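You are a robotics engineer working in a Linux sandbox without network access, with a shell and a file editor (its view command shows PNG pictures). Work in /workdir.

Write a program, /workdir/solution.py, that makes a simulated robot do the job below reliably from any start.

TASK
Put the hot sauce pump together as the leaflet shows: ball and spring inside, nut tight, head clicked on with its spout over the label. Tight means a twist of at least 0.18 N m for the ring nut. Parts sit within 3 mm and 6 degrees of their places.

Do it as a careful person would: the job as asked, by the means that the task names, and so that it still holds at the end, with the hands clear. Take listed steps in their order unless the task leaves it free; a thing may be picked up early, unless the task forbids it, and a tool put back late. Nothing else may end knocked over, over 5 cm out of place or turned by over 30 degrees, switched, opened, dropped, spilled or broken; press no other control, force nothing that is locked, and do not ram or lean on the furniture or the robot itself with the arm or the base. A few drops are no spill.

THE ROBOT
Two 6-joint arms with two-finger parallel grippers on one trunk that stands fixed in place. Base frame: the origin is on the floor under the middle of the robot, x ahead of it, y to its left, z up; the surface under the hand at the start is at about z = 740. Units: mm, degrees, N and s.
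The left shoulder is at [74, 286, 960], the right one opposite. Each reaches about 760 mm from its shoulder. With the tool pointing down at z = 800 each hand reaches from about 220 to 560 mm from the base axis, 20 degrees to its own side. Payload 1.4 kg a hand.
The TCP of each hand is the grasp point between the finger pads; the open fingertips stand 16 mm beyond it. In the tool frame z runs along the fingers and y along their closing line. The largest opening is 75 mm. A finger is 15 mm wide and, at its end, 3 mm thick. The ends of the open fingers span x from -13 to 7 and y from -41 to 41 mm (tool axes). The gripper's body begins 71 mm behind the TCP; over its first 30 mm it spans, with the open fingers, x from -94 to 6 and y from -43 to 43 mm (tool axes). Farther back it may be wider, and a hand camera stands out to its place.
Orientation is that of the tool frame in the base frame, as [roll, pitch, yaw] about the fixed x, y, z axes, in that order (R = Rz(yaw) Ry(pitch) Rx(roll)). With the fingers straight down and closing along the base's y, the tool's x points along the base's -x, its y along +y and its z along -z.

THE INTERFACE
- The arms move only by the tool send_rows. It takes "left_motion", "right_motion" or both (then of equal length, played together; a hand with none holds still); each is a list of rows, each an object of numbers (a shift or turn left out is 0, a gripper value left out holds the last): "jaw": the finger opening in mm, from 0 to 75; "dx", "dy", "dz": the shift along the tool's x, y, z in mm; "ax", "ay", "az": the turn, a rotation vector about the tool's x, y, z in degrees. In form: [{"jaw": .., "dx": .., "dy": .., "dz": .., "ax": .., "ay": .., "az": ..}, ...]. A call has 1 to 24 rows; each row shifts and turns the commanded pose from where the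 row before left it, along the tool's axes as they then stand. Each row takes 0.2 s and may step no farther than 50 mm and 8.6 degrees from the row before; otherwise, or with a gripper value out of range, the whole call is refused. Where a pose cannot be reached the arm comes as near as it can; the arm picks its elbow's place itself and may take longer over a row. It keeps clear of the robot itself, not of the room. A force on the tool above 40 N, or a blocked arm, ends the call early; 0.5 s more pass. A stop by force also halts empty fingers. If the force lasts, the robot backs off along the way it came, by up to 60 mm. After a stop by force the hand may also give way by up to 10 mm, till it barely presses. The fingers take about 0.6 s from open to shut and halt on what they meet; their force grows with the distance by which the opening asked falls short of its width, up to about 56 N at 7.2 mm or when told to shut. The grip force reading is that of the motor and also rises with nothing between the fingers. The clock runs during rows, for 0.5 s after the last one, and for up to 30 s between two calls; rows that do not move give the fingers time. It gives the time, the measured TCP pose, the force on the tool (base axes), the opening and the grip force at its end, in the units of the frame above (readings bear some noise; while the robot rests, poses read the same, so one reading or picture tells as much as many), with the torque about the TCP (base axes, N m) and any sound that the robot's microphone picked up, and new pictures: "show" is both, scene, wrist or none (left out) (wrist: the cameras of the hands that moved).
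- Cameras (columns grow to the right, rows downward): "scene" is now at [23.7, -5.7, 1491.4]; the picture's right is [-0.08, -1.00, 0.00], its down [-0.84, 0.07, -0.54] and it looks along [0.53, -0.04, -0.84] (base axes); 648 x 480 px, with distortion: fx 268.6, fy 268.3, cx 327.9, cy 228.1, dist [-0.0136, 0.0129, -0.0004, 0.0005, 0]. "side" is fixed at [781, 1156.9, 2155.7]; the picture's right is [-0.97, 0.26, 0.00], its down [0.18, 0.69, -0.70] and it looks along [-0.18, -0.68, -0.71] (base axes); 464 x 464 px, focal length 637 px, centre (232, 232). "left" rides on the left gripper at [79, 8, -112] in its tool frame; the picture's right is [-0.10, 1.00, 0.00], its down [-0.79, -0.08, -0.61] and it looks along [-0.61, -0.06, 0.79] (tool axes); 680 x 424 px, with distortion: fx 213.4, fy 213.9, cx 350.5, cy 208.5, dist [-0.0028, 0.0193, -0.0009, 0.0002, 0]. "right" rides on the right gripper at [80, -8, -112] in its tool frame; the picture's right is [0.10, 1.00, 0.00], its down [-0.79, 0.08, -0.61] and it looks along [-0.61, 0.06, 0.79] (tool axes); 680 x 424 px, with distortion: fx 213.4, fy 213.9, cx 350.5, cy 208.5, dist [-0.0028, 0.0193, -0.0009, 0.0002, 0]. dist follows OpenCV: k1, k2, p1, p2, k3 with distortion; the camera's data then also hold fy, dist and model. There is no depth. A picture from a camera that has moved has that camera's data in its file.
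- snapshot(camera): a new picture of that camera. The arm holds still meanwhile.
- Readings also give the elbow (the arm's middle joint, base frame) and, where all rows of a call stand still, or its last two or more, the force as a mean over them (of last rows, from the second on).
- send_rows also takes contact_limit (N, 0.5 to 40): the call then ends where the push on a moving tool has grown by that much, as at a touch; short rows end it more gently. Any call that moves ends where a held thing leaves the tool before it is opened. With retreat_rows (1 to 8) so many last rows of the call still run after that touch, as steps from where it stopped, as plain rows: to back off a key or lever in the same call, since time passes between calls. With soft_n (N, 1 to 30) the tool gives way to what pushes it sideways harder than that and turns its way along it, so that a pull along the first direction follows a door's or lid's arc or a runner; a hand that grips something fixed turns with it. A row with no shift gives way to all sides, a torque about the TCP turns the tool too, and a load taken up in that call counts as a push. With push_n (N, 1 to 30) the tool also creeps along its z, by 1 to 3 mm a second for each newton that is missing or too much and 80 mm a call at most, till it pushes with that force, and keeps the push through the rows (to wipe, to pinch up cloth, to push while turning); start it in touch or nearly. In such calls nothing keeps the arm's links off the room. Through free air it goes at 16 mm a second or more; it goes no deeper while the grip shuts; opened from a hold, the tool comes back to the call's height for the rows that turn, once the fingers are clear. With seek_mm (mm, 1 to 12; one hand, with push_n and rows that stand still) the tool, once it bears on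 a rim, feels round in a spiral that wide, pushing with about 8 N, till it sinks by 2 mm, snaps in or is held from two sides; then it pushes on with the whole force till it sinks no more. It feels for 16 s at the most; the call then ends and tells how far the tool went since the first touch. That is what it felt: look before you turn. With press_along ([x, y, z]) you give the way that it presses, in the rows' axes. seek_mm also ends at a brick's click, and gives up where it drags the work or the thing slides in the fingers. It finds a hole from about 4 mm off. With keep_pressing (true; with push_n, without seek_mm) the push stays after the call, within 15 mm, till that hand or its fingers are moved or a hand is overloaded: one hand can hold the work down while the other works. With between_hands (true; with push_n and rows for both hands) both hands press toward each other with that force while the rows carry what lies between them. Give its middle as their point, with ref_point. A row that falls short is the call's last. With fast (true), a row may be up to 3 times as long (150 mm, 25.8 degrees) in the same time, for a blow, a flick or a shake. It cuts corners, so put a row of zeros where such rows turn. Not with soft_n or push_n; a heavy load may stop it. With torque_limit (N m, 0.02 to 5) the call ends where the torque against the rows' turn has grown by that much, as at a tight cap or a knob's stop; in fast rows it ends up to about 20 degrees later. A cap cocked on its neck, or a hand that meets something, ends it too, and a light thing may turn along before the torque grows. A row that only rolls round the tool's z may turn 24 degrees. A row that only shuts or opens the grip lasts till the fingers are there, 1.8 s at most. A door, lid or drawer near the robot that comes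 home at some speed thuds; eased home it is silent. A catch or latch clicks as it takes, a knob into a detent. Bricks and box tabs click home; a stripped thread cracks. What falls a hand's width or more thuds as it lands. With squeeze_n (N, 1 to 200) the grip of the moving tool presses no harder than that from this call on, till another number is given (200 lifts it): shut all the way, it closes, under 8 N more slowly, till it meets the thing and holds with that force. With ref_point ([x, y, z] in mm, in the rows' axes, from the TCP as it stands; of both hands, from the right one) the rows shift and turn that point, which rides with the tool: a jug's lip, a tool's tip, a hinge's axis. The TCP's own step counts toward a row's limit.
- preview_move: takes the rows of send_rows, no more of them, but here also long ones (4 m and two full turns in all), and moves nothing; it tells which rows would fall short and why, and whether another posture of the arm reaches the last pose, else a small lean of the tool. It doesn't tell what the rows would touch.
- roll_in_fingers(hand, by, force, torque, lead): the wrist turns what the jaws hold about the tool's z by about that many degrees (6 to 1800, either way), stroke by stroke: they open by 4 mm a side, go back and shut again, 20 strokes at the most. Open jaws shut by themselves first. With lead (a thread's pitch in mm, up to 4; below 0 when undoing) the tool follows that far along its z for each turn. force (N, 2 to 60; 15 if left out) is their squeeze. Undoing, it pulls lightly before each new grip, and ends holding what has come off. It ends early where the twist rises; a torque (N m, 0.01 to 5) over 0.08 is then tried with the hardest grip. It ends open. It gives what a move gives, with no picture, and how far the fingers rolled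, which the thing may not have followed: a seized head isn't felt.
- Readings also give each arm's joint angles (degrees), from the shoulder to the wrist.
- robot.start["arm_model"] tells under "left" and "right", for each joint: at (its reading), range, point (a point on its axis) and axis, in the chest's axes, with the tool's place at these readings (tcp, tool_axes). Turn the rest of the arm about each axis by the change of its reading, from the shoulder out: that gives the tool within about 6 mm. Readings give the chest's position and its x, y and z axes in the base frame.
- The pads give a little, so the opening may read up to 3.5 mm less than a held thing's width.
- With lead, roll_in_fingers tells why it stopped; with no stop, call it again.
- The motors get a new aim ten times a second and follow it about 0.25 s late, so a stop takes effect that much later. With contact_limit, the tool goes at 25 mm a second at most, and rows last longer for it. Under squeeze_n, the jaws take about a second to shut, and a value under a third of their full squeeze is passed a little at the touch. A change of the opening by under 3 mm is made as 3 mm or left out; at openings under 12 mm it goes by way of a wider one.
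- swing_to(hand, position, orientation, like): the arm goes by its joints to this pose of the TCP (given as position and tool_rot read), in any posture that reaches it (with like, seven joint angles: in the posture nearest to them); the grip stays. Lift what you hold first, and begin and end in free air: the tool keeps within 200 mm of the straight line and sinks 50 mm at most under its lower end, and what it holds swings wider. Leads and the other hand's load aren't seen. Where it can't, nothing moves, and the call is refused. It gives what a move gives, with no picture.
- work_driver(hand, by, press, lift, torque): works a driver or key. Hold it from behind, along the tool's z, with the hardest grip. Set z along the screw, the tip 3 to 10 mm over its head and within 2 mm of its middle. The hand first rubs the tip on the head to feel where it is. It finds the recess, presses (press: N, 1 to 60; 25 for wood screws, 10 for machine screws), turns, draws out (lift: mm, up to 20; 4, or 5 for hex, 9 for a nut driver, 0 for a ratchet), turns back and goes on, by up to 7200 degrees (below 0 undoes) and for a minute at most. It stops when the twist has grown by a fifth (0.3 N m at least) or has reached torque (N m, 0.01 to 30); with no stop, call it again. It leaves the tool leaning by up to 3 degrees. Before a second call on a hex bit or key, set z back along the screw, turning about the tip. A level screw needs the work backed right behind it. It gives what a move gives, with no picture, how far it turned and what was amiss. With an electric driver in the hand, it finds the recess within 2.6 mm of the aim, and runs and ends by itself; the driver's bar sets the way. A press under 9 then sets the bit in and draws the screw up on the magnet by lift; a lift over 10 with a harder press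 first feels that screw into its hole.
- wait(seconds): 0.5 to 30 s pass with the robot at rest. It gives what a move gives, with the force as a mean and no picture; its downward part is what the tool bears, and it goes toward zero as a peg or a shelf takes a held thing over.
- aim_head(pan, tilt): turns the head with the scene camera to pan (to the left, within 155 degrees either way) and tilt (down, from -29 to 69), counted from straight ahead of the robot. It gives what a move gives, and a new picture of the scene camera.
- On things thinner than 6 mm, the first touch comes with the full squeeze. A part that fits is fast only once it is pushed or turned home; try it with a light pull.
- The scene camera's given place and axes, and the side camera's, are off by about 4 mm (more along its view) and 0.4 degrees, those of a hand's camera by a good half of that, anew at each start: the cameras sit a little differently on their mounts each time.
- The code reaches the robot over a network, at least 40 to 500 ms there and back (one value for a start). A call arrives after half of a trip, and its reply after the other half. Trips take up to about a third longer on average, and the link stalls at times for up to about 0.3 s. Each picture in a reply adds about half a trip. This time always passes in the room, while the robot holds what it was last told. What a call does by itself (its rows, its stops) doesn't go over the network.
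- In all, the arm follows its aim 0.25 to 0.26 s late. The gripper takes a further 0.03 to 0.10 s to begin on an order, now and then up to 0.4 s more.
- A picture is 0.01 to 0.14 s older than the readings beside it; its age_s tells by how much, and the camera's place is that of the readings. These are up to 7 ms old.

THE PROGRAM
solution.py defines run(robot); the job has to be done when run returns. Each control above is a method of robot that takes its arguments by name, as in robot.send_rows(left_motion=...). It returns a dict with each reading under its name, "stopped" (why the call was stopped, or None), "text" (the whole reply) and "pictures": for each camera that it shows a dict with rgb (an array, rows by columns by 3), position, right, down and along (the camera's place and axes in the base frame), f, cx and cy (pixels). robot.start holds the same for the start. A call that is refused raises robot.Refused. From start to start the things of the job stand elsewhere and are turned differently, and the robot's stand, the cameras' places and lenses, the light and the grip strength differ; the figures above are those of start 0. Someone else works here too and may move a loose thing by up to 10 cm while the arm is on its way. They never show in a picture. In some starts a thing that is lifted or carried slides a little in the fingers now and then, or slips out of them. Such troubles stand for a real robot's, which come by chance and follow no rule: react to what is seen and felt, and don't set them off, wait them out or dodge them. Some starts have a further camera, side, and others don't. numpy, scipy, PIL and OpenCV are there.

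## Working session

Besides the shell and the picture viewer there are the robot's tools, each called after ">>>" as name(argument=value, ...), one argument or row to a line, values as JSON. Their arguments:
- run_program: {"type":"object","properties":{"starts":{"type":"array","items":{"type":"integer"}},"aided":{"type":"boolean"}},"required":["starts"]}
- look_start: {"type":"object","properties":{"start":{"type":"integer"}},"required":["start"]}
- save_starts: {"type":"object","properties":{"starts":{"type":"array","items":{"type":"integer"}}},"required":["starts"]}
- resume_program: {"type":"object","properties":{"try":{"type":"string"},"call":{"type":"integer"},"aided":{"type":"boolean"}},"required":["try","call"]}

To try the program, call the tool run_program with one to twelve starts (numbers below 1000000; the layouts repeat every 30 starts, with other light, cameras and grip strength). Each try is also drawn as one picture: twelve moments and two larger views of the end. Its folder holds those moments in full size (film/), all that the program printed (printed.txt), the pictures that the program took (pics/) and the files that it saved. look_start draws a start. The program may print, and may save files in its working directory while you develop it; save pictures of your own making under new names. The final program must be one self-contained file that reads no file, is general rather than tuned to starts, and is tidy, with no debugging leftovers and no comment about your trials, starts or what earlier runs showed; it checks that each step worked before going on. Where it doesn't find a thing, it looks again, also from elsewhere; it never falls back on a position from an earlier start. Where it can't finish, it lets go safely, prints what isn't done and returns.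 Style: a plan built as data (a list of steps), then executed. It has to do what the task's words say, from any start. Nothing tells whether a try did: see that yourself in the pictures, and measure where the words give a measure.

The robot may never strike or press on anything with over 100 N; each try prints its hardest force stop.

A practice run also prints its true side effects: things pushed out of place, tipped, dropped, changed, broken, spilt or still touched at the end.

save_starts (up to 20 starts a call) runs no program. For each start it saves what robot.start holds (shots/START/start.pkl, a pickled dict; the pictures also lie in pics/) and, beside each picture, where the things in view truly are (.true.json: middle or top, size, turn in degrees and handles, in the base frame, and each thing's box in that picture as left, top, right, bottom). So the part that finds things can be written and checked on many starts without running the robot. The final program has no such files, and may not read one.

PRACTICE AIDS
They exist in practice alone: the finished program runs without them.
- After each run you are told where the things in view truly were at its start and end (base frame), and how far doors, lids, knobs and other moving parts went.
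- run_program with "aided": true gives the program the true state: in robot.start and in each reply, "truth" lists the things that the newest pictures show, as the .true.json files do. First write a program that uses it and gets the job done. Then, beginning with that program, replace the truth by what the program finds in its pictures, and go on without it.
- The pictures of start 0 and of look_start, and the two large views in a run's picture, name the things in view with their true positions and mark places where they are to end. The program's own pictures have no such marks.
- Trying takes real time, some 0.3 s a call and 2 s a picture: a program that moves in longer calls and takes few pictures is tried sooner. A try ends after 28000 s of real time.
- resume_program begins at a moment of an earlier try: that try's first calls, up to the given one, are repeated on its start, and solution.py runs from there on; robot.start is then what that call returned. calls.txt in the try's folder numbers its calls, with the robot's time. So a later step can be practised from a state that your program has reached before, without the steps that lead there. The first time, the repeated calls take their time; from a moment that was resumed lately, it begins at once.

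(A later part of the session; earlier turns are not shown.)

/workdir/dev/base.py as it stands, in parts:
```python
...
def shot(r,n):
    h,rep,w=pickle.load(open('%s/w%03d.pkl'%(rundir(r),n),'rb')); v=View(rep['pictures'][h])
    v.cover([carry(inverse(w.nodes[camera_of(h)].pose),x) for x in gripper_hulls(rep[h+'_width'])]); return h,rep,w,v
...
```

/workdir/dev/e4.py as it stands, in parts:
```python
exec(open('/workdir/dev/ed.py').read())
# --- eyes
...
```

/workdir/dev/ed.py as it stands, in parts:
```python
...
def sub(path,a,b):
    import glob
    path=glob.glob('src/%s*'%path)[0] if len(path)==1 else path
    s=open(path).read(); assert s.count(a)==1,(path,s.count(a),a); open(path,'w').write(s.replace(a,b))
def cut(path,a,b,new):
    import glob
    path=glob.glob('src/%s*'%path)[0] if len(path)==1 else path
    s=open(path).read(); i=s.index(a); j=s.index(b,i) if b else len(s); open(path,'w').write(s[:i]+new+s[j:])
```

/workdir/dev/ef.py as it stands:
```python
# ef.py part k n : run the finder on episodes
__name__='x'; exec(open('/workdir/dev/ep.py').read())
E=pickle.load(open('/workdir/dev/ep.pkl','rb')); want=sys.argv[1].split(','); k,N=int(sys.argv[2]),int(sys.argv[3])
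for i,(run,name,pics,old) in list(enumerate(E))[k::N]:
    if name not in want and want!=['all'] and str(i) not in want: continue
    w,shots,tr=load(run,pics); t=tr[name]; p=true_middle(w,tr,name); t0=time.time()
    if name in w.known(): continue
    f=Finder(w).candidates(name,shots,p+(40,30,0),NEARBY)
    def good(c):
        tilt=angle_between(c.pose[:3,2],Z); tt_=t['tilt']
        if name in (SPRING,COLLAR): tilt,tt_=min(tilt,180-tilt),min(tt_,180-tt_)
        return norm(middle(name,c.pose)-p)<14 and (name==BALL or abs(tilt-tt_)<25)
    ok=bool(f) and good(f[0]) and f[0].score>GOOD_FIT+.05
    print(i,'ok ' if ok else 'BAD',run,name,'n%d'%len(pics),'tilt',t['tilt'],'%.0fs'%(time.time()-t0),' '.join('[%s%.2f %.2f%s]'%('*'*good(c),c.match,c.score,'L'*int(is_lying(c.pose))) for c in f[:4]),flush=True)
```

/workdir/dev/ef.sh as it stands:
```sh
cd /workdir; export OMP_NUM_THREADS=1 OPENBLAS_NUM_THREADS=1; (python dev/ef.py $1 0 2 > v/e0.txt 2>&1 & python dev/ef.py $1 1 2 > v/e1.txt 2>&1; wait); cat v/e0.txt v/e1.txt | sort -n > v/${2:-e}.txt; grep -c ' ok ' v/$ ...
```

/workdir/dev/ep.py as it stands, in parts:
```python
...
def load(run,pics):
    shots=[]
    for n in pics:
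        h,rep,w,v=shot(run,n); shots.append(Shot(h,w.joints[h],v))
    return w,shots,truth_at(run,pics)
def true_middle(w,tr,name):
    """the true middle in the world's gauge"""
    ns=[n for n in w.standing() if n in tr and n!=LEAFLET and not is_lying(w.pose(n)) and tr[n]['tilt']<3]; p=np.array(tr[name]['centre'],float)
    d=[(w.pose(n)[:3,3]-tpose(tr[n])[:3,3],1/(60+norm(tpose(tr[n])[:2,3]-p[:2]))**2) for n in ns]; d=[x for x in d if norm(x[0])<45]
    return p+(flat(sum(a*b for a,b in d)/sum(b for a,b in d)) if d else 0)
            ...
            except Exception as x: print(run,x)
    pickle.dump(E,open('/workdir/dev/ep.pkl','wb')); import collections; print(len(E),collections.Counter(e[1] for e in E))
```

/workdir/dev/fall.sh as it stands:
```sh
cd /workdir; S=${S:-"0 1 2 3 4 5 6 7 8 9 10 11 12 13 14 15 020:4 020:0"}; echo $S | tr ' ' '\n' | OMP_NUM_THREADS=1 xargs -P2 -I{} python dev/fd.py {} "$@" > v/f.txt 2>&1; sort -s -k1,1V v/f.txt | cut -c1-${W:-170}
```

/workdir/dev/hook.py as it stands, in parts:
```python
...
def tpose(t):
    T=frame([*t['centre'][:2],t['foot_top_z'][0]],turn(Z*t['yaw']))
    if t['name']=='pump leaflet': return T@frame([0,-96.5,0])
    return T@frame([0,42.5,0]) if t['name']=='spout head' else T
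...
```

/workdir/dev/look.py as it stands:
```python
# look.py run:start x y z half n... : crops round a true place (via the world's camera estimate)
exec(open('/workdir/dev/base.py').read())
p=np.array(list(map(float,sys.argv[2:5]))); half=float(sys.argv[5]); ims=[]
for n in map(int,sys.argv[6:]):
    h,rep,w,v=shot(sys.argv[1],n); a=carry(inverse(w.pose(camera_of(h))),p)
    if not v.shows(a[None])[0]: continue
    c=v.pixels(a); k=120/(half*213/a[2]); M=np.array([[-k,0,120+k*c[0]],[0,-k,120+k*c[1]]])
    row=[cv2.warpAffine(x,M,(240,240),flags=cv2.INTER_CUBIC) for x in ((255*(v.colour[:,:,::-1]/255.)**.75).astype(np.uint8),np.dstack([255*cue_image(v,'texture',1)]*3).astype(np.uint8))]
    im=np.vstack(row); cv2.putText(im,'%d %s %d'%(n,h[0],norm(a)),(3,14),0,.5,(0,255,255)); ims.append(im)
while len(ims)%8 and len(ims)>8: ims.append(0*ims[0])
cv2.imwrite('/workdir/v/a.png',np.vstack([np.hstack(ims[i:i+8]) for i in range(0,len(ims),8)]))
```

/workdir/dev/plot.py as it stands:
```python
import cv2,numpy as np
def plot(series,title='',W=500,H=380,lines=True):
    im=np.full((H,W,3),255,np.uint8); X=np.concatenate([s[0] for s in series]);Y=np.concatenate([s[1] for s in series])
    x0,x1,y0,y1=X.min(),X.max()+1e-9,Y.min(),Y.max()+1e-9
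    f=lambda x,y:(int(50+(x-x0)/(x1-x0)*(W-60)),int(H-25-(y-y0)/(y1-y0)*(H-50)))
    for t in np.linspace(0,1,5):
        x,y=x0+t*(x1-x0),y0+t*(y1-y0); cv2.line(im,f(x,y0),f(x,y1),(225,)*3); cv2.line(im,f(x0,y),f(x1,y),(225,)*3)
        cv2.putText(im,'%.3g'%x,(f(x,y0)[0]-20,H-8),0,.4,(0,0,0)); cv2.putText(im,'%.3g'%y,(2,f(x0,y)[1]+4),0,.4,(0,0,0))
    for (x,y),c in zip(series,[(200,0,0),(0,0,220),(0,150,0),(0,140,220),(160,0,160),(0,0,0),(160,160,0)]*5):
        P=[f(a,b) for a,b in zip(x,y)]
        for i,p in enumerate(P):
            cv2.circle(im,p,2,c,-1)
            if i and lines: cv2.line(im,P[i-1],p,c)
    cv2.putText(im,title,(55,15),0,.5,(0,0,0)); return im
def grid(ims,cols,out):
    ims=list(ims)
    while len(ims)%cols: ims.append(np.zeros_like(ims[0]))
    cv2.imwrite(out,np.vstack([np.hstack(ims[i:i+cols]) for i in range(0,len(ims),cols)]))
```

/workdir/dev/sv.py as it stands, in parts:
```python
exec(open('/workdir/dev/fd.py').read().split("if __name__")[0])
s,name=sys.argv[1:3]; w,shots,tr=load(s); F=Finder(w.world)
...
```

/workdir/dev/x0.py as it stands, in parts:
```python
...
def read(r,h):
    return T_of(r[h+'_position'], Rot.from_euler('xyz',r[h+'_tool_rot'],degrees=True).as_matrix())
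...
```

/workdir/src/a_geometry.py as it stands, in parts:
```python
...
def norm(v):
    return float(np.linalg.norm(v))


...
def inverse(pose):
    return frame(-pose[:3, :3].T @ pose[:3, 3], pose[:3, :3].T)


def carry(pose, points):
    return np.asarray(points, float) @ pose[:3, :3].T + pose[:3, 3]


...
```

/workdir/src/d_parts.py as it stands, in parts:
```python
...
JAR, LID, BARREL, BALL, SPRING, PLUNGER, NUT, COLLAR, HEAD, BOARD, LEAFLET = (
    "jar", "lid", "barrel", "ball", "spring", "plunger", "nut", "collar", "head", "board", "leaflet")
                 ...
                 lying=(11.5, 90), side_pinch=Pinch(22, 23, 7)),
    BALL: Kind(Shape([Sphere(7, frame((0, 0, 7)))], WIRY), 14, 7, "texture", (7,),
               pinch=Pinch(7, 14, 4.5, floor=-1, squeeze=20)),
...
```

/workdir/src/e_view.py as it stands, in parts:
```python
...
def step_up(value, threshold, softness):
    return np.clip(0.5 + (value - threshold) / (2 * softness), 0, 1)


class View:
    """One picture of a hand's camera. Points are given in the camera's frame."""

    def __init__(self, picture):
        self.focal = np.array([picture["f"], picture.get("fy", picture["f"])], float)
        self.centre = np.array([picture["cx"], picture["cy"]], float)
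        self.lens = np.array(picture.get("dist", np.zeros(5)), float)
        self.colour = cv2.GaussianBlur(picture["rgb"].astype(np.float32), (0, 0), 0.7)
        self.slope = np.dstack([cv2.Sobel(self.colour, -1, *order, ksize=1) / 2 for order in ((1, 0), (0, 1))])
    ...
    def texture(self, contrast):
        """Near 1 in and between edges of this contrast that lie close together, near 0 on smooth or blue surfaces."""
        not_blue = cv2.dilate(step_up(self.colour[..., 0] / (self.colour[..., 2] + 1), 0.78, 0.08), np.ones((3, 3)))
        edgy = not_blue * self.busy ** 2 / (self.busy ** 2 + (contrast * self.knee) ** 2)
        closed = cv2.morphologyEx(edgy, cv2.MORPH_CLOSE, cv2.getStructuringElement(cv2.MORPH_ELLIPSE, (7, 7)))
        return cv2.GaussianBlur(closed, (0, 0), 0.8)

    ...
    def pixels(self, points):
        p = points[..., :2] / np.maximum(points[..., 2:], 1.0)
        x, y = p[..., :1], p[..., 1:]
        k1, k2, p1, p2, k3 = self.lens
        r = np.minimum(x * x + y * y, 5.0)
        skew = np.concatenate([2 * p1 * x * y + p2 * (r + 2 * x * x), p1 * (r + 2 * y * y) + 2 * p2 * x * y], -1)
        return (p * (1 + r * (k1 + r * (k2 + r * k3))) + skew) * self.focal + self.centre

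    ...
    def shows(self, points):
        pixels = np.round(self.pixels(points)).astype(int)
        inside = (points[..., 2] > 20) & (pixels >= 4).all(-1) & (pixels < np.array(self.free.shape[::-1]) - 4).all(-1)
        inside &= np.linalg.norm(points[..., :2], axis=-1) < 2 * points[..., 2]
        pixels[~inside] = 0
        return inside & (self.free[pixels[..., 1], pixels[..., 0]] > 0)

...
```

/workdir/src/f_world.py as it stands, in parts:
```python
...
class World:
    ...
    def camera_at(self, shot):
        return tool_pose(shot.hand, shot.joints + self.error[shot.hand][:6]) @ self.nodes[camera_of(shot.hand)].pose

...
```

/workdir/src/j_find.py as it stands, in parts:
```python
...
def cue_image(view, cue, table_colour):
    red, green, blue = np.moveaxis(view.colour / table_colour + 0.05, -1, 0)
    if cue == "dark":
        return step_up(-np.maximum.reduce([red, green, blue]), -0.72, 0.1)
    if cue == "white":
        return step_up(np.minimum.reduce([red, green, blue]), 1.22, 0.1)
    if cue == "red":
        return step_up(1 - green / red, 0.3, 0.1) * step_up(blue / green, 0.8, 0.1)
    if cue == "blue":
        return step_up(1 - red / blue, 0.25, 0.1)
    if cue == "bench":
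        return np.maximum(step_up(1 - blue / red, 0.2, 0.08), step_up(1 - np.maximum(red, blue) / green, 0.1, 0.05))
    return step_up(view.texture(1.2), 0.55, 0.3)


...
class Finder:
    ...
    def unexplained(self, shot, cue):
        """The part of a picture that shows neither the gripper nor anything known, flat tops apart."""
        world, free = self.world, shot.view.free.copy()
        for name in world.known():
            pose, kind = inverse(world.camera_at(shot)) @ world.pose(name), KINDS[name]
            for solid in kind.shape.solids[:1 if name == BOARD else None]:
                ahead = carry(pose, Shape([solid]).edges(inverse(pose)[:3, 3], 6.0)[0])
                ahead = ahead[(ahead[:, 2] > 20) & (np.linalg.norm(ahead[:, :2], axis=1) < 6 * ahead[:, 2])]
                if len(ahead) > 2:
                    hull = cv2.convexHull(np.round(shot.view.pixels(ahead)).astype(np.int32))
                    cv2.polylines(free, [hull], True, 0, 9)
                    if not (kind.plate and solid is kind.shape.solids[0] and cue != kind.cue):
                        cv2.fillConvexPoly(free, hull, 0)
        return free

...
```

```bash
cd /workdir && mkdir -p bak/09 && cp src/*.py bak/09/ && S="033:87 033:88 031:77 031:79 031:81 031:82 031:83 031:86" bash dev/fall.sh; grep -n "found ball" runs/033_start87/out.txt | head; grep -n "TRUTH" -A11 runs/033_start87/out.txt | head -14; ls runs
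```

```text
031:77    ?? lid   [*0.59 0.56] [*0.41 0.23] [0.39 0.22] [0.46 0.16]
031:77    ?? board   [*0.68 0.58] [*0.68 0.49] [*0.53 0.28] [*0.53 0.27]
031:79    ?? board   [*0.90 0.57] [*0.92 0.50] [0.65 0.29] [0.65 0.27]
031:81    ?? board   [*0.93 0.61] [*0.94 0.52] [*0.63 0.26] [*0.63 0.25]
031:82    ?? board   [*0.78 0.56] [*0.80 0.47] [*0.55 0.24] [*0.55 0.22]
031:82    ?? plunger   [*0.59 0.56] [0.58 0.32L] [*0.53 0.30L] [0.41 0.27L] [0.57 0.22] [0.43 0.24]
031:82    ?? spring   [*0.64 0.55] [*0.53 0.45L] [*0.56 0.38L] [*0.56 0.38L] [0.46 0.25]
031:86    ?? board   [*0.83 0.66] [*0.85 0.54] [0.58 0.32] [*0.58 0.23]
033:87    ?? board   [*0.89 0.59] [*0.89 0.49] [*0.62 0.17] [*0.63 0.17]
033:87 !!    ball [-128.  706.  -14.] 0.0 [0.40 0.69] [0.36 0.63] [0.36 0.41] [0.38 0.33]
033:88    ?? board   [*0.82 0.62] [*0.82 0.52] [*0.57 0.30] [*0.58 0.24]
28:  [26 72s] found ball [(387 385 740 m0.38 s0.69), (315 516 740 m0.37 s0.36), (302 -85 752 m0.48 s0.32), (316 -39 752 m0.38 s0.29)]
511:  [637 1861s] found ball [(421 414 740 m0.44 s0.61)]
546:  [670 1952s] found ball [(468 439 740 m0.46 s0.63)]
002_start1
004_start1
005_start1
006_start1
007_start2
007_start4
008_start4
009_start2
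010_start4
011_start4
012_start4
013_start4
014_start4
015_start0
015_start1
015_start2
015_start3
016_start15
017_start10
017_start11
017_start12
017_start13
017_start14
017_start15
017_start4
017_start5
017_start6
017_start7
017_start8
017_start9
018_start4
019_start0
019_start4
020_start0
020_start4
021_start0
022_start0
023_start0
024_start0
025_start0
025_start1
025_start2
025_start4
026_start31
026_start32
026_start33
026_start37
026_start40
026_start42
027_start38
027_start39
027_start41
027_start44
027_start46
027_start48
027_start50
027_start54
027_start55
027_start59
027_start62
027_start67
028_start42
029_start38
029_start44
029_start50
029_start54
029_start69
029_start89
030_start44
031_start77
031_start79
031_start81
031_start82
031_start83
031_start86
032_start82
033_start77
033_start83
033_start87
033_start88
```

```bash
cd /workdir && python - <<'P'
exec(open('/workdir/dev/base.py').read())
h,rep,w,v=shot('033:87',12)
tr={}
for n in range(1,13):
    tr.update({t['name']:t for t in pickle.load(open('runs/033_start87/w%03d.pkl'%n,'rb'))[1].get('truth',[])})
for k,t in tr.items(): print(k,t['centre'],t['yaw'],t['tilt'])
P
python dev/look.py 033:87 500 -330 760 60 1 2 3 4 5 6 7 8 9 10 11 12
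```

```text
steel sauce jar [552.0, -27.0, 796.0] 48.0 0
pump lid [265.0, -24.0, 755.0] 163.0 0
pump barrel [331.0, -269.0, 792.0] -152.0 0
pump spring [507.0, -419.0, 760.0] -133.0 0
pump plunger [428.0, -395.0, 780.0] 26.0 0
portion collar [412.0, 77.0, 747.0] -157.0 0
ring nut [613.0, -169.0, 750.0] 68.0 0
spout head [418.0, 336.0, 754.0] -148.0 0
drying board [469.0, -259.0, 762.0] -109.0 0
valve ball [513.0, -320.0, 761.0] 39.0 0
pump leaflet [805.0, -4.0, 873.0] -86.0 0
```

```bash
cd /workdir && python dev/look.py 033:87 513 -320 761 60 1 2 3 4 5 6 7 8 9 10 11 12
```

```text
(no output)
```

View /workdir/v/a.png

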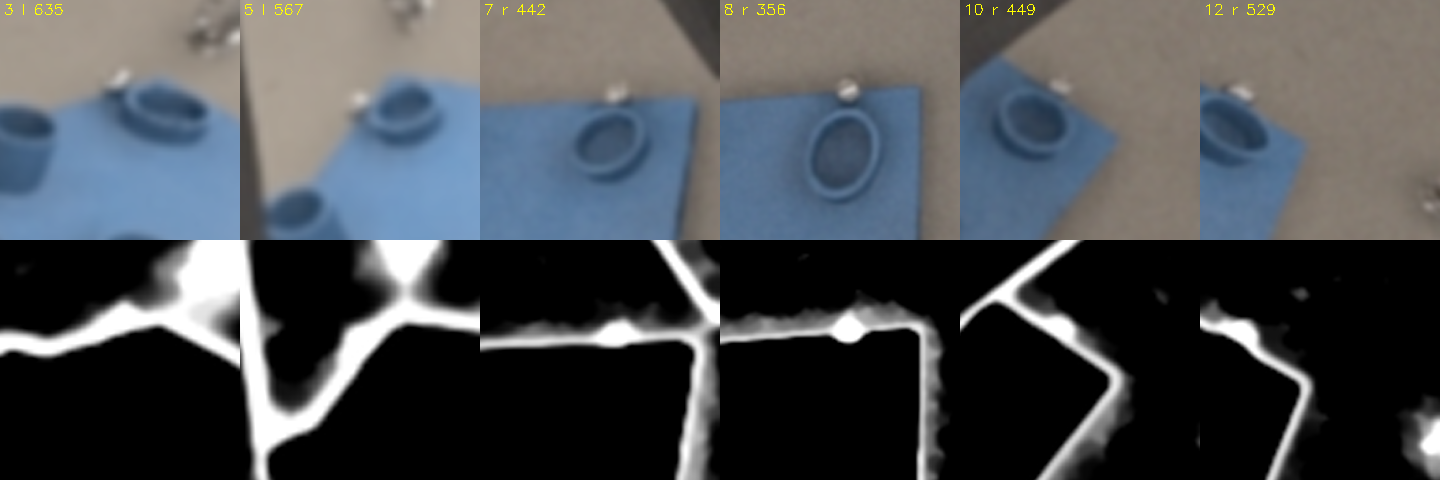

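```bash
cd /workdir && cat > dev/gl.py <<'P'
__name__='x'; exec(open('/workdir/dev/fd.py').read())
def glint(v):
    pale=v.colour.min(2); top=cv2.morphologyEx(pale,cv2.MORPH_TOPHAT,cv2.getStructuringElement(cv2.MORPH_ELLIPSE,(15,15)))
    return top/(pale-top+20)
rows=[]
for s in sys.argv[1:]:
    w,shots,tr=load(s); p=np.array(tr[BALL]['centre'],float); ims=[]
    for sh in sorted(shots,key=lambda sh:norm(w.world.camera_at(sh)[:3,3]-p)):
        v=sh.view; a=carry(inverse(w.world.camera_at(sh)),p)
        if not v.shows(a[None])[0] or len(ims)>=3: continue
        c=v.pixels(a); k=60/(45*213/a[2]); M=np.array([[-k,0,60+k*c[0]],[0,-k,60+k*c[1]]])
        ims.append(np.hstack([cv2.warpAffine(x,M,(120,120),flags=cv2.INTER_CUBIC) for x in ((255*(v.colour[:,:,::-1]/255.)**.75).astype(np.uint8),np.dstack([255*np.clip(glint(v)/.4,0,1)]*3).astype(np.uint8))]))
    while len(ims)<3: ims.append(np.zeros((120,240,3),np.uint8))
    im=np.hstack(ims); cv2.putText(im,s,(3,14),0,.5,(0,255,255)); rows.append(im)
if len(rows)%2: rows.append(0*rows[0])
cv2.imwrite('/workdir/v/a.png',np.vstack([np.hstack(rows[i:i+2]) for i in range(0,len(rows),2)]))
P
python dev/gl.py 0 1 2 3 4 5 6 7 8 9 10 11 12 13 14 15 033:87 033:88
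```

```text
(no output)
```

View /workdir/v/a.png

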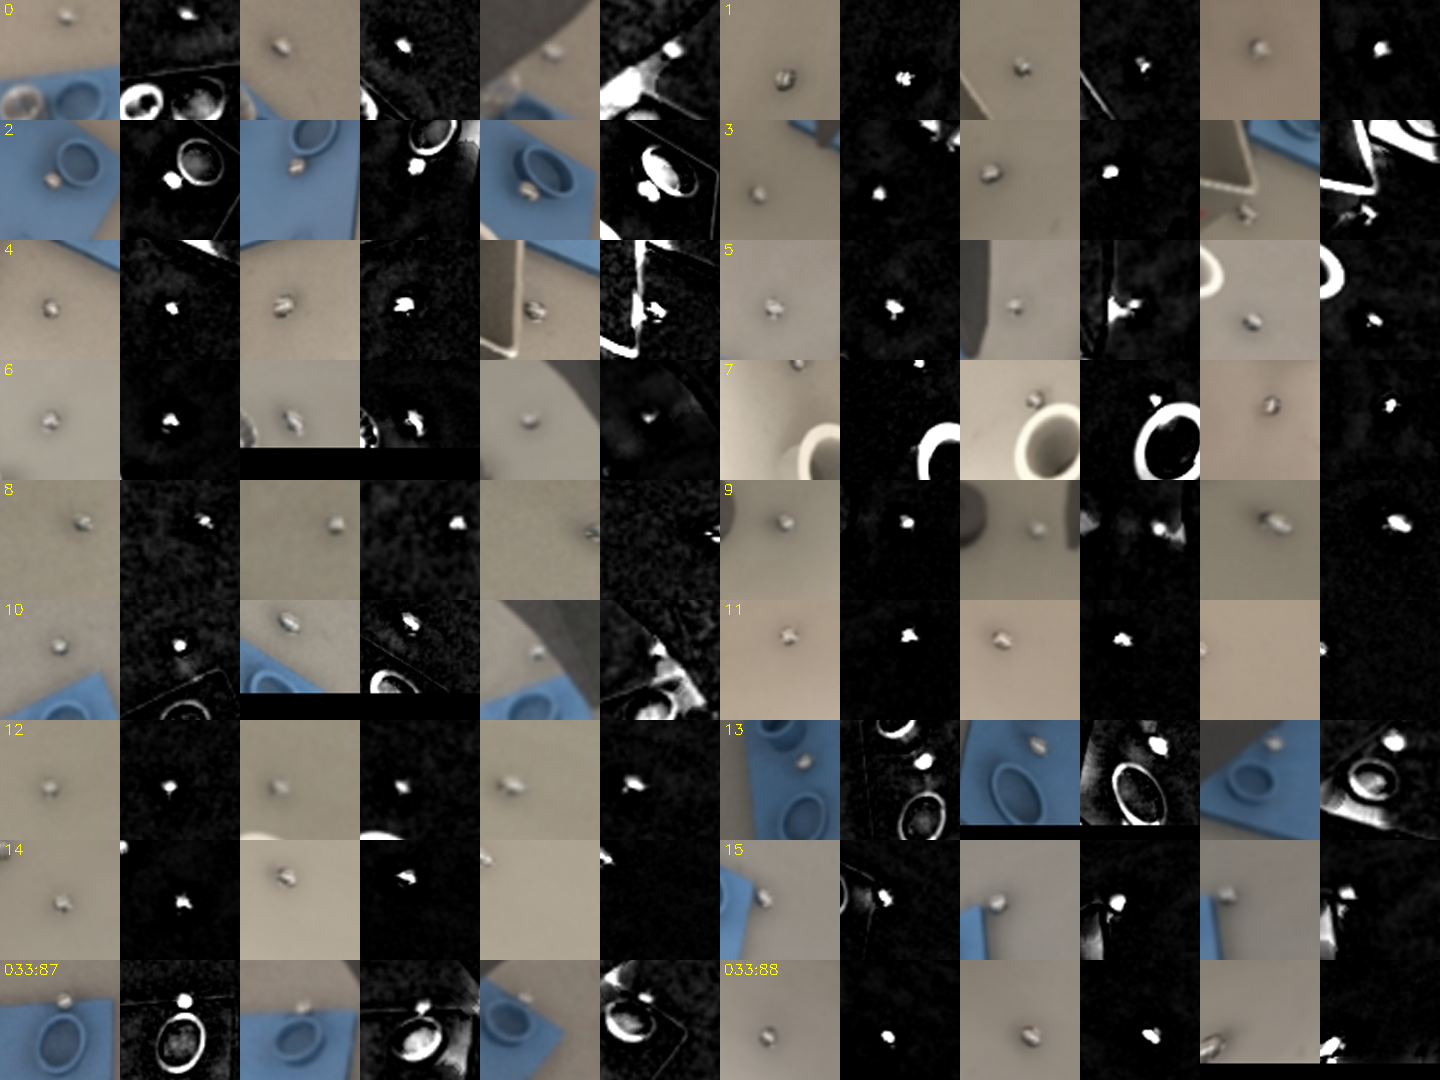

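```bash
cd /workdir && cat dev/ed.py && python - <<'P'
exec(open('/workdir/dev/ed.py').read())
sub('j','''    if cue == "bench":''','''    if cue == "glint":
        pale = view.colour.min(2) + 20
        glint = step_up(pale / cv2.morphologyEx(pale, cv2.MORPH_OPEN, disc(15)), 1.13, 0.07)
        return cv2.dilate(glint * step_up(red / blue, 0.78, 0.08) * step_up(green / red, 0.8, 0.08), disc(3))
    if cue == "bench":''')
sub('j','''cv2.polylines(free, [hull], True, 0, 9)''','''cv2.polylines(free, [hull], True, 0, 1 if cue == "glint" and name != JAR else 9)''')
sub('e','''cv2.getStructuringElement(cv2.MORPH_ELLIPSE, (7, 7)))''','''disc(7))''')
sub('e','''class View:''','''def disc(size):
    return cv2.getStructuringElement(cv2.MORPH_ELLIPSE, (size, size))


class View:''')
sub('d','''14, 7, "texture", (7,)''','''14, 7, "glint", (7,)''')
P
export S="0 1 2 3 4 5 6 7 8 9 10 11 12 13 14 15 033:87 033:88 031:77 031:79 031:81 031:82 031:83 031:86 029:54 029:50 029:89 027:48 027:46 027:55"; time bash dev/fall.sh -ball | grep -E "ball|!!|Error"
```

```text
import os; os.chdir('/workdir')
def sub(path,a,b):
    import glob
    path=glob.glob('src/%s*'%path)[0] if len(path)==1 else path
    s=open(path).read(); assert s.count(a)==1,(path,s.count(a),a); open(path,'w').write(s.replace(a,b))
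def cut(path,a,b,new):
    import glob
    path=glob.glob('src/%s*'%path)[0] if len(path)==1 else path
    s=open(path).read(); i=s.index(a); j=s.index(b,i) if b else len(s); open(path,'w').write(s[:i]+new+s[j:])
0       ball   [*0.74 0.76]
1       ball   [*0.67 0.84]
2       ball   [*0.53 0.89] [0.54 0.43] [0.37 0.39] [0.40 0.36]
3 !!    barrel [ 6. -4. -0.] 0.4 [*0.65 0.77] [0.80 0.19] [0.50 0.25L] [0.48 0.24L] [0.44 0.24L] [0.59 0.14]
3       ball   [*0.66 0.80] [0.51 0.42]
4 !! ?? barrel NOT FOUND 0.0 [0.56 0.21] [0.56 0.19] [0.41 0.22L] [0.37 0.21L] [0.41 0.19L] [0.55 0.14] [0.30 0.15] [0.26 0.15] [0.28 0.12] [0.29 0.10]
4       ball   [*0.64 0.73] [0.50 0.50] [0.53 0.08]
5       ball   [*0.72 0.84]
6       ball   [*0.59 0.82] [0.63 0.44] [0.52 0.37] [0.55 0.33]
7       ball   [*0.57 0.77] [0.43 0.42] [0.39 0.34] [0.44 0.29]
8       ball   [*0.76 0.82]
9       ball   [*0.67 0.68]
10       ball   [*0.61 0.80]
11 !!    spring [ 14.  -5. -14.] 0.0 [*0.41 0.59] [0.48 0.31L] [0.48 0.25L] [0.44 0.24] [0.48 0.21L]
11       ball   [*0.52 0.83] [0.38 0.41] [0.47 0.08]
12       ball   [*0.60 0.77] [0.65 0.43]
13       ball   [*0.51 0.91]
14       ball   [*0.48 0.81] [0.48 0.43] [0.46 0.44] [0.45 0.34]
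15       ball   [*0.61 0.67] [0.59 0.39] [0.51 0.40] [0.50 0.34]
027:46       ball   [*0.70 0.80]
027:48       ball   [*0.57 0.65]
027:55       ball   [*0.66 0.77] [0.48 0.43] [0.44 0.35] [0.45 0.08]
029:50 !!    ball [-1. -1.] -43.0 [*0.56 0.86] [0.58 0.35] [0.51 0.33] [0.45 0.28]
029:54 !! ?? plunger NOT FOUND 0.0 [*0.53 0.38L] [0.53 0.26L] [0.56 0.23L] [0.64 0.20] [0.44 0.23] [0.37 0.24] [0.29 0.23] [0.28 0.09]
029:54       ball   [*0.55 0.80] [0.50 0.50] [0.70 0.42]
029:89 !! ?? ball [116. 216.   0.] 0.0 [0.55 0.43] [0.62 0.28] [0.57 0.29] [0.49 0.30]
031:77       ball   [*0.51 0.69] [0.55 0.48]
031:79       ball   [*0.65 0.76]
031:81       ball   [*0.55 0.85] [0.43 0.39] [0.46 0.34] [0.45 0.32]
031:82       ball   [*0.55 0.82] [0.53 0.00] [0.40 0.00]
031:83       ball   [*0.70 0.67] [0.47 0.32]
031:86       ball   [*0.59 0.85] [0.40 0.47] [0.44 0.41] [0.46 0.33]
033:87       ball   [*0.61 0.78] [0.43 0.35]
033:88       ball   [*0.52 0.80] [0.43 0.00] [0.41 0.00]
real	4m57.116s
user	9m29.849s
sys	0m7.838s
```

```bash
cd /workdir && grep -n "found ball" runs/029_start89/out.txt | head -3; grep -n "found spring" runs/017_start11/out.txt | head -3; python dev/gl.py 029:89 029:54 11 031:82
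```

```text
24:  [22 49s] found ball [(705 121 739 m0.63 s0.58), (259 385 740 m0.56 s0.56), (607 -521 739 m0.49 s0.52), (805 345 740 m0.48 s0.29)]
29:  [30 93s] found ball [(704 121 739 m0.66 s0.62), (250 -540 740 m0.48 s0.31), (805 348 740 m0.48 s0.29), (796 -69 740 m0.48 s0.18)]
```

View /workdir/v/a.png

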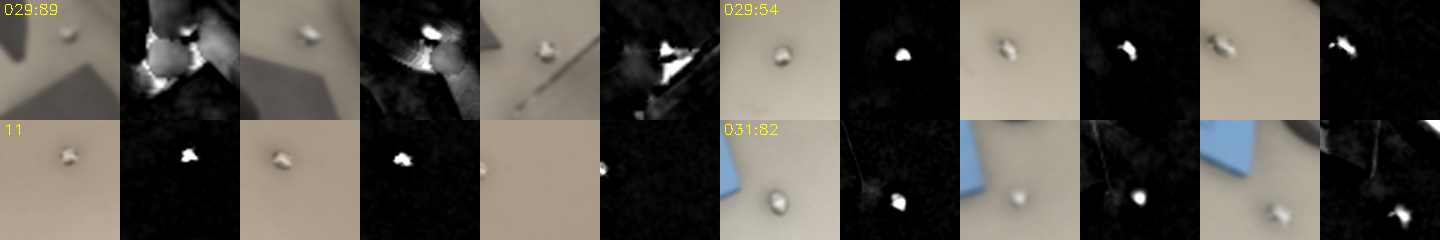

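```bash
cd /workdir && python - <<'P'
exec(open('/workdir/dev/ed.py').read())
cut('j','''    if cue == "glint":''','''    if cue == "bench":''','')
sub('j','''    return step_up(view.texture(1.2), 0.55, 0.3)
''','''    texture = step_up(view.texture(1.2), 0.55, 0.3)
    if cue == "glint":
        pale = view.colour.min(2) + 20
        glint = step_up(pale / cv2.morphologyEx(pale, cv2.MORPH_OPEN, disc(13)), 1.13, 0.07)
        return texture * cv2.dilate(glint * step_up(red / blue, 0.78, 0.08) * step_up(green / red, 0.8, 0.08), disc(3))
    return texture
''')
P
export S="0 1 2 3 4 5 6 7 8 9 10 11 12 13 14 15 033:87 033:88 031:77 031:79 031:81 031:82 031:83 031:86 029:54 029:50 029:89 027:48 027:46 027:55"; time bash dev/fall.sh -ball | grep -E "ball|Error"; bash dev/ef.sh ball;  grep ball v/e.txt | cut -c1-120
```

```text
0       ball   [*0.73 0.76]
1       ball   [*0.67 0.84]
2       ball   [*0.53 0.89] [0.63 0.58]
3       ball   [*0.65 0.80] [0.51 0.42]
4       ball   [*0.64 0.73] [0.45 0.50]
5       ball   [*0.74 0.84]
6       ball   [*0.58 0.82] [0.46 0.52] [0.48 0.35] [0.55 0.33]
7       ball   [*0.57 0.77] [0.41 0.42] [0.47 0.29] [0.40 0.27]
8       ball   [*0.72 0.82]
9       ball   [*0.64 0.68]
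10       ball   [*0.62 0.80]
11       ball   [*0.52 0.83] [0.37 0.41] [0.48 0.08]
12       ball   [*0.60 0.77] [0.62 0.33]
13       ball   [*0.50 0.91]
14       ball   [*0.47 0.81] [0.48 0.50] [0.49 0.43] [0.45 0.35]
15       ball   [*0.60 0.67] [0.46 0.40] [0.57 0.35] [0.43 0.38]
027:46       ball   [*0.69 0.80]
027:48       ball   [*0.56 0.65]
027:55       ball   [*0.64 0.77] [0.42 0.23]
029:50 !!    ball [-1. -1.] -43.0 [*0.55 0.86] [0.47 0.37] [0.50 0.35] [0.45 0.28]
029:54       ball   [*0.55 0.80] [0.68 0.42]
029:89       ball   [*0.55 0.75] [0.51 0.32] [0.52 0.30] [0.61 0.21]
031:77       ball   [*0.51 0.69] [0.52 0.48]
031:79       ball   [*0.66 0.76]
031:81       ball   [*0.53 0.85] [0.42 0.39] [0.44 0.32]
031:82       ball   [*0.54 0.82] [0.39 0.00]
031:83       ball   [*0.71 0.67]
031:86       ball   [*0.62 0.85] [0.49 0.46] [0.44 0.41] [0.47 0.33]
033:87       ball   [*0.61 0.78]
033:88       ball   [*0.51 0.80] [0.40 0.00] [0.36 0.00]
11
145 BAD 033:87 ball n5 tilt 0 0s [0.61 0.46] [0.59 0.00]
146 BAD 033:87 ball n5 tilt 0 0s 
3 ok  026:32 ball n5 tilt 6 0s [*0.53 0.88]
4 ok  026:32 ball n5 tilt 13 0s [*0.55 0.89] [0.37 0.00]
5 ok  026:32 ball n5 tilt 20 0s [*0.53 0.88]
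6 ok  026:32 ball n5 tilt 20 0s [*0.55 0.90]
92 ok  033:77 ball n5 tilt 107 0s [*0.67 0.71]
93 ok  033:77 ball n5 tilt 104 0s [*0.64 0.75]
94 ok  033:77 ball n5 tilt 105 0s [*0.63 0.70]
118 ok  033:83 ball n5 tilt 4 0s [*0.74 0.80] [0.77 0.59] [0.56 0.47]
145 BAD 033:87 ball n5 tilt 0 0s [0.61 0.46] [0.59 0.00]
146 BAD 033:87 ball n5 tilt 0 0s 
173 ok  033:88 ball n5 tilt 19 0s [*0.64 0.81]
174 ok  033:88 ball n5 tilt 19 0s [*0.65 0.83]
175 ok  033:88 ball n5 tilt 159 0s [*0.56 0.73] [0.46 0.50]
real	4m44.394s
user	9m11.268s
sys	0m8.103s
```

```bash
cd /workdir && cat > dev/eg.py <<'P'
# eg.py half idx... : crops of the episodes round the true place
__name__='x'; exec(open('/workdir/dev/ep.py').read())
E=pickle.load(open('/workdir/dev/ep.pkl','rb')); half=float(sys.argv[1]); rows=[]; S=200
for i in map(int,sys.argv[2:]):
    run,name,pics,old=E[i]; w,shots,tr=load(run,pics); p=true_middle(w,tr,name); ims=[]
    print(i,run,name,pics,{k:tr[name][k] for k in ('centre','foot_top_z','tilt','yaw')})
    for sh in sorted(shots,key=lambda sh:norm(w.camera_at(sh)[:3,3]-p)):
        v=sh.view; a=carry(inverse(w.camera_at(sh)),p)
        if not v.shows(a[None])[0] or len(ims)>=7: continue
        c=v.pixels(a); k=S/2/(half*213/a[2]); M=np.array([[-k,0,S/2+k*c[0]],[0,-k,S/2+k*c[1]]])
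        ims.append(cv2.warpAffine((255*(v.colour[:,:,::-1]/255.)**.65).astype(np.uint8),M,(S,S),flags=cv2.INTER_CUBIC)); cv2.putText(ims[-1],'%d: %d'%(i,norm(a)),(3,14),0,.5,(0,255,255))
    while len(ims)<7: ims.append(np.zeros((S,S,3),np.uint8))
    rows.append(np.hstack(ims))
cv2.imwrite('/workdir/v/a.png',np.vstack(rows))
P
grep -E " nut | head " v/base.txt | grep " ok " | cut -c1-100; python dev/eg.py 60 101 77 1 58 98 124
```

```text
73 ok  033:77 head n5 tilt 0 1s [*0.89 0.74]
74 ok  033:77 head n5 tilt 0 1s [*0.89 0.71]
75 ok  033:77 head n5 tilt 0 1s [*0.78 0.74]
99 ok  033:83 nut n5 tilt 0 0s [*0.93 0.68]
100 ok  033:83 nut n5 tilt 0 0s [*0.87 0.64]
122 ok  033:87 head n5 tilt 0 1s [*0.90 0.83]
125 ok  033:87 nut n5 tilt 0 0s [*0.82 0.80]
126 ok  033:87 nut n5 tilt 0 0s [*0.82 0.78]
127 ok  033:87 nut n5 tilt 0 0s [*0.81 0.73]
151 ok  033:88 head n5 tilt 0 1s [*0.87 0.77]
152 ok  033:88 head n5 tilt 0 1s [*0.84 0.79]
153 ok  033:88 head n5 tilt 0 1s [*0.83 0.79]
154 ok  033:88 nut n5 tilt 0 0s [*0.47 0.79]
155 ok  033:88 nut n5 tilt 0 0s [*0.83 0.69]
156 ok  033:88 nut n5 tilt 0 0s [*0.81 0.70]
101 033:83 nut [108, 109, 110, 111, 112] {'centre': [588.0, -362.0, 751.0], 'foot_top_z': [740.0, 761.0], 'tilt': 180, 'yaw': 81.0}
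77 033:77 nut [140, 141, 142, 143, 144, 145, 146, 147, 148] {'centre': [470.0, -55.0, 757.0], 'foot_top_z': [737.0, 776.0], 'tilt': 164, 'yaw': 103.0}
1 026:31 nut [134, 135, 136, 137, 138, 139, 140, 141, 142] {'centre': [311.0, 48.0, 880.0], 'foot_top_z': [870.0, 891.0], 'tilt': 0, 'yaw': -129.0}
58 032:82 head [17, 18, 19, 20, 21, 22, 23, 24, 25] {'centre': [686.0, -392.0, 753.0], 'foot_top_z': [735.0, 771.0], 'tilt': 177, 'yaw': 107.0}
98 033:83 head [78, 79, 80, 81, 82] {'centre': [390.0, 198.0, 753.0], 'foot_top_z': [735.0, 771.0], 'tilt': 177, 'yaw': -26.0}
124 033:87 head [99, 100, 101, 102, 103, 104, 105, 106, 107] {'centre': [456.0, 379.0, 753.0], 'foot_top_z': [735.0, 771.0], 'tilt': 177, 'yaw': 50.0}
```

View /workdir/v/a.png

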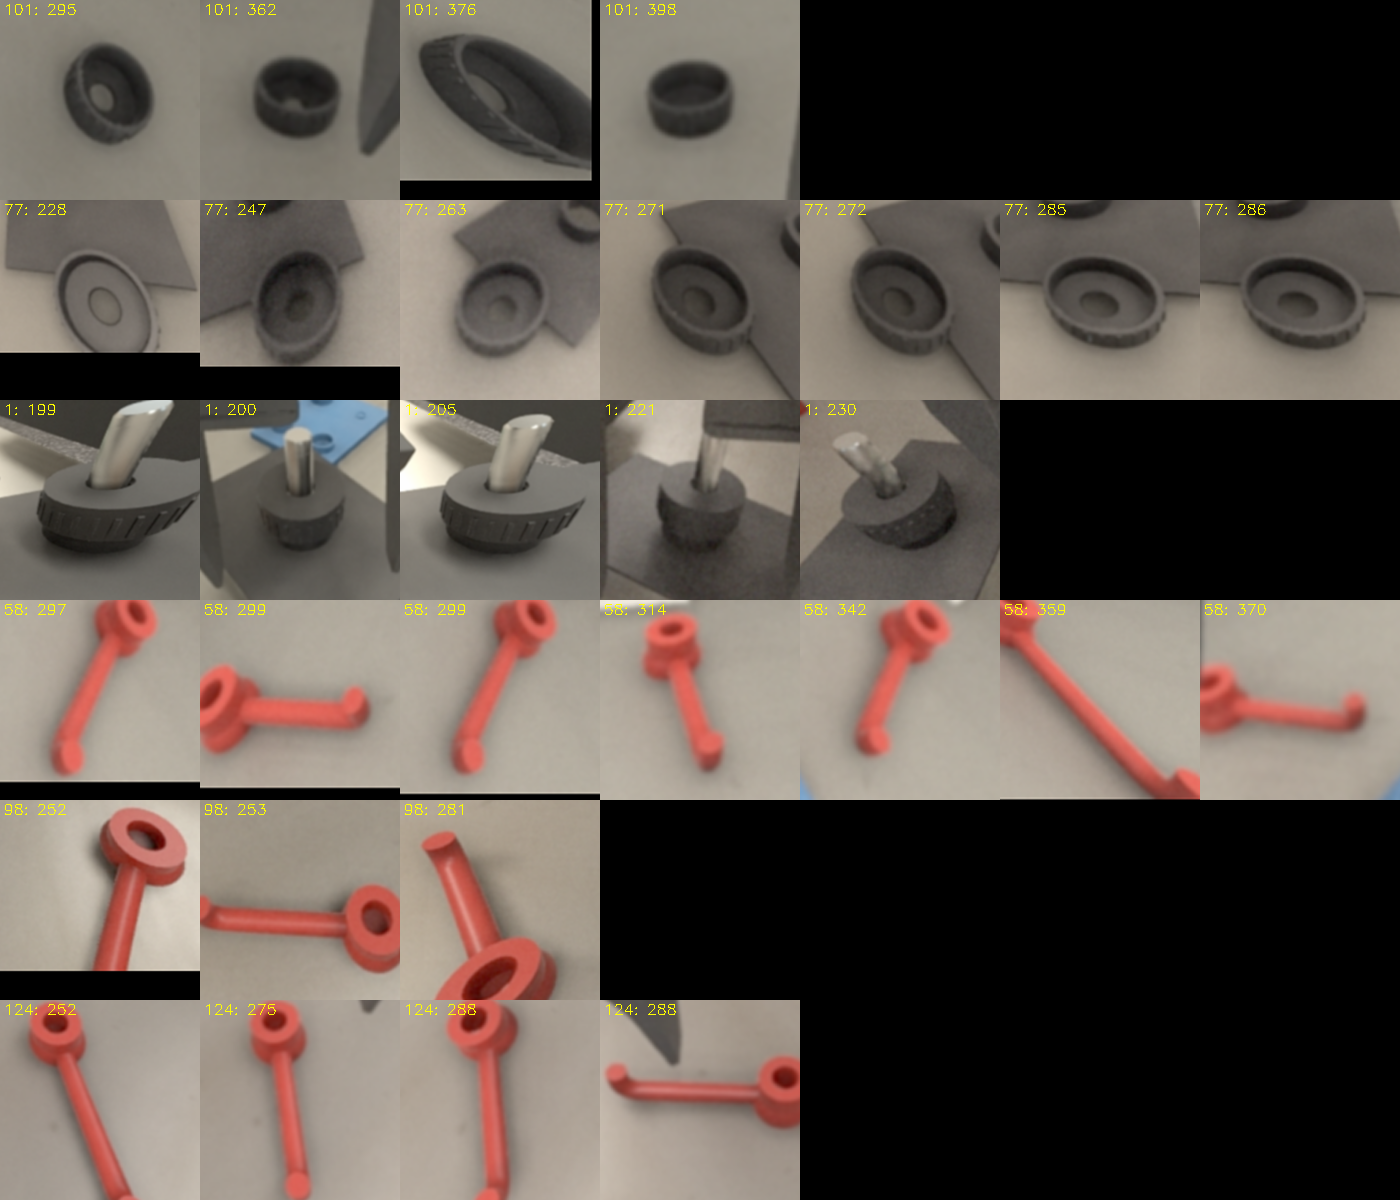

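```bash
cd /workdir && grep -n "is_lying\|on_side\|\.lying\|side_pinch\|\.levels\|\.pinch\b" src/*.py | grep -v "self.pinch\|move.pinch" | cut -c1-150; grep -ln "is_lying\|on_side" dev/*.py
```

```text
src/d_parts.py:24:    side_pinch: Pinch = None    # how it is taken then
src/d_parts.py:52:                 lying=(12, 90), side_pinch=Pinch(7, 24, 5, floor=0)),
src/d_parts.py:55:                 pinch=Pinch(102.7, 39.6, 8, squeeze=40), lying=(14.9, 87.3), side_pinch=Pinch(55, 32.4, 8)),
src/d_parts.py:57:                  pinch=Pinch(66, 13.8, 10, squeeze=40), lying=(13.3, 94.5), side_pinch=Pinch(48, 13.8, 5, squeeze=40)),
src/d_parts.py:59:                 lying=(11.5, 90), side_pinch=Pinch(22, 23, 7)),
src/h_plan.py:51:def is_lying(pose):
src/h_plan.py:60:def on_side(name):
src/h_plan.py:62:    height, tilt = KINDS[name].lying
src/h_plan.py:86:            grips.append(frame(half * (out + share * along) + kind.pinch.height * Z - axes @ pad_point(kind.pinch), axes))
src/h_plan.py:142:        if is_lying(pose):
src/h_plan.py:143:            return kind.side_pinch
src/h_plan.py:145:            return replace(kind.pinch, height=0.6 * kind.pinch.height + 0.4 * kind.height, depth=5)
src/h_plan.py:146:        return kind.pinch
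src/h_plan.py:197:            return np.abs((at @ grips)[..., 2, 1]) < (0.1 if is_lying(at) else 1.0)
src/h_plan.py:218:        stance, period = (on_side(name), 360) if lying else (np.eye(4), kind.symmetry or 1)
src/h_plan.py:248:        if move.hand or not is_lying(pose):
src/h_plan.py:256:        for lying in (False, True) if KINDS[name].lying else (False,):
src/h_plan.py:294:        crowds = room < np.where([is_lying(self.world.pose(name)) for name in others], 130, 40)[:, None, None]
src/h_plan.py:295:        prices = np.array([math.inf if KINDS[name].pinch is None else 1.5 + (name in BULKY) for name in others])
src/h_plan.py:324:        pose, grips, pinch, moves = self.world.pose(JAR), rim_grips(), KINDS[JAR].pinch, []
src/j_find.py:36:    found = [(frame(axes=turn(yaw * Z)), kind.levels) for yaw in yaws]
src/j_find.py:37:    if kind.lying:
src/j_find.py:38:        found += [(frame(axes=turn(yaw * Z)) @ on_side(name), (round(kind.lying[0] - 2),)) for yaw in range(0, 360, 15)]
src/j_find.py:45:    reach = int((max(kind.radius, kind.height / 2 * is_lying(stance)) + 24) / CELL)
src/j_find.py:157:                sorts = {"lying" if is_lying(stance) else "standing": np.mean(matches, 0)}
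src/k_scout.py:128:            if kind.pinch:
dev/ef.py
dev/ep.py
dev/fd.py
dev/hook.py
dev/mc.py
dev/mc2.py
dev/mc3.py
dev/pd.py
dev/why.py
```

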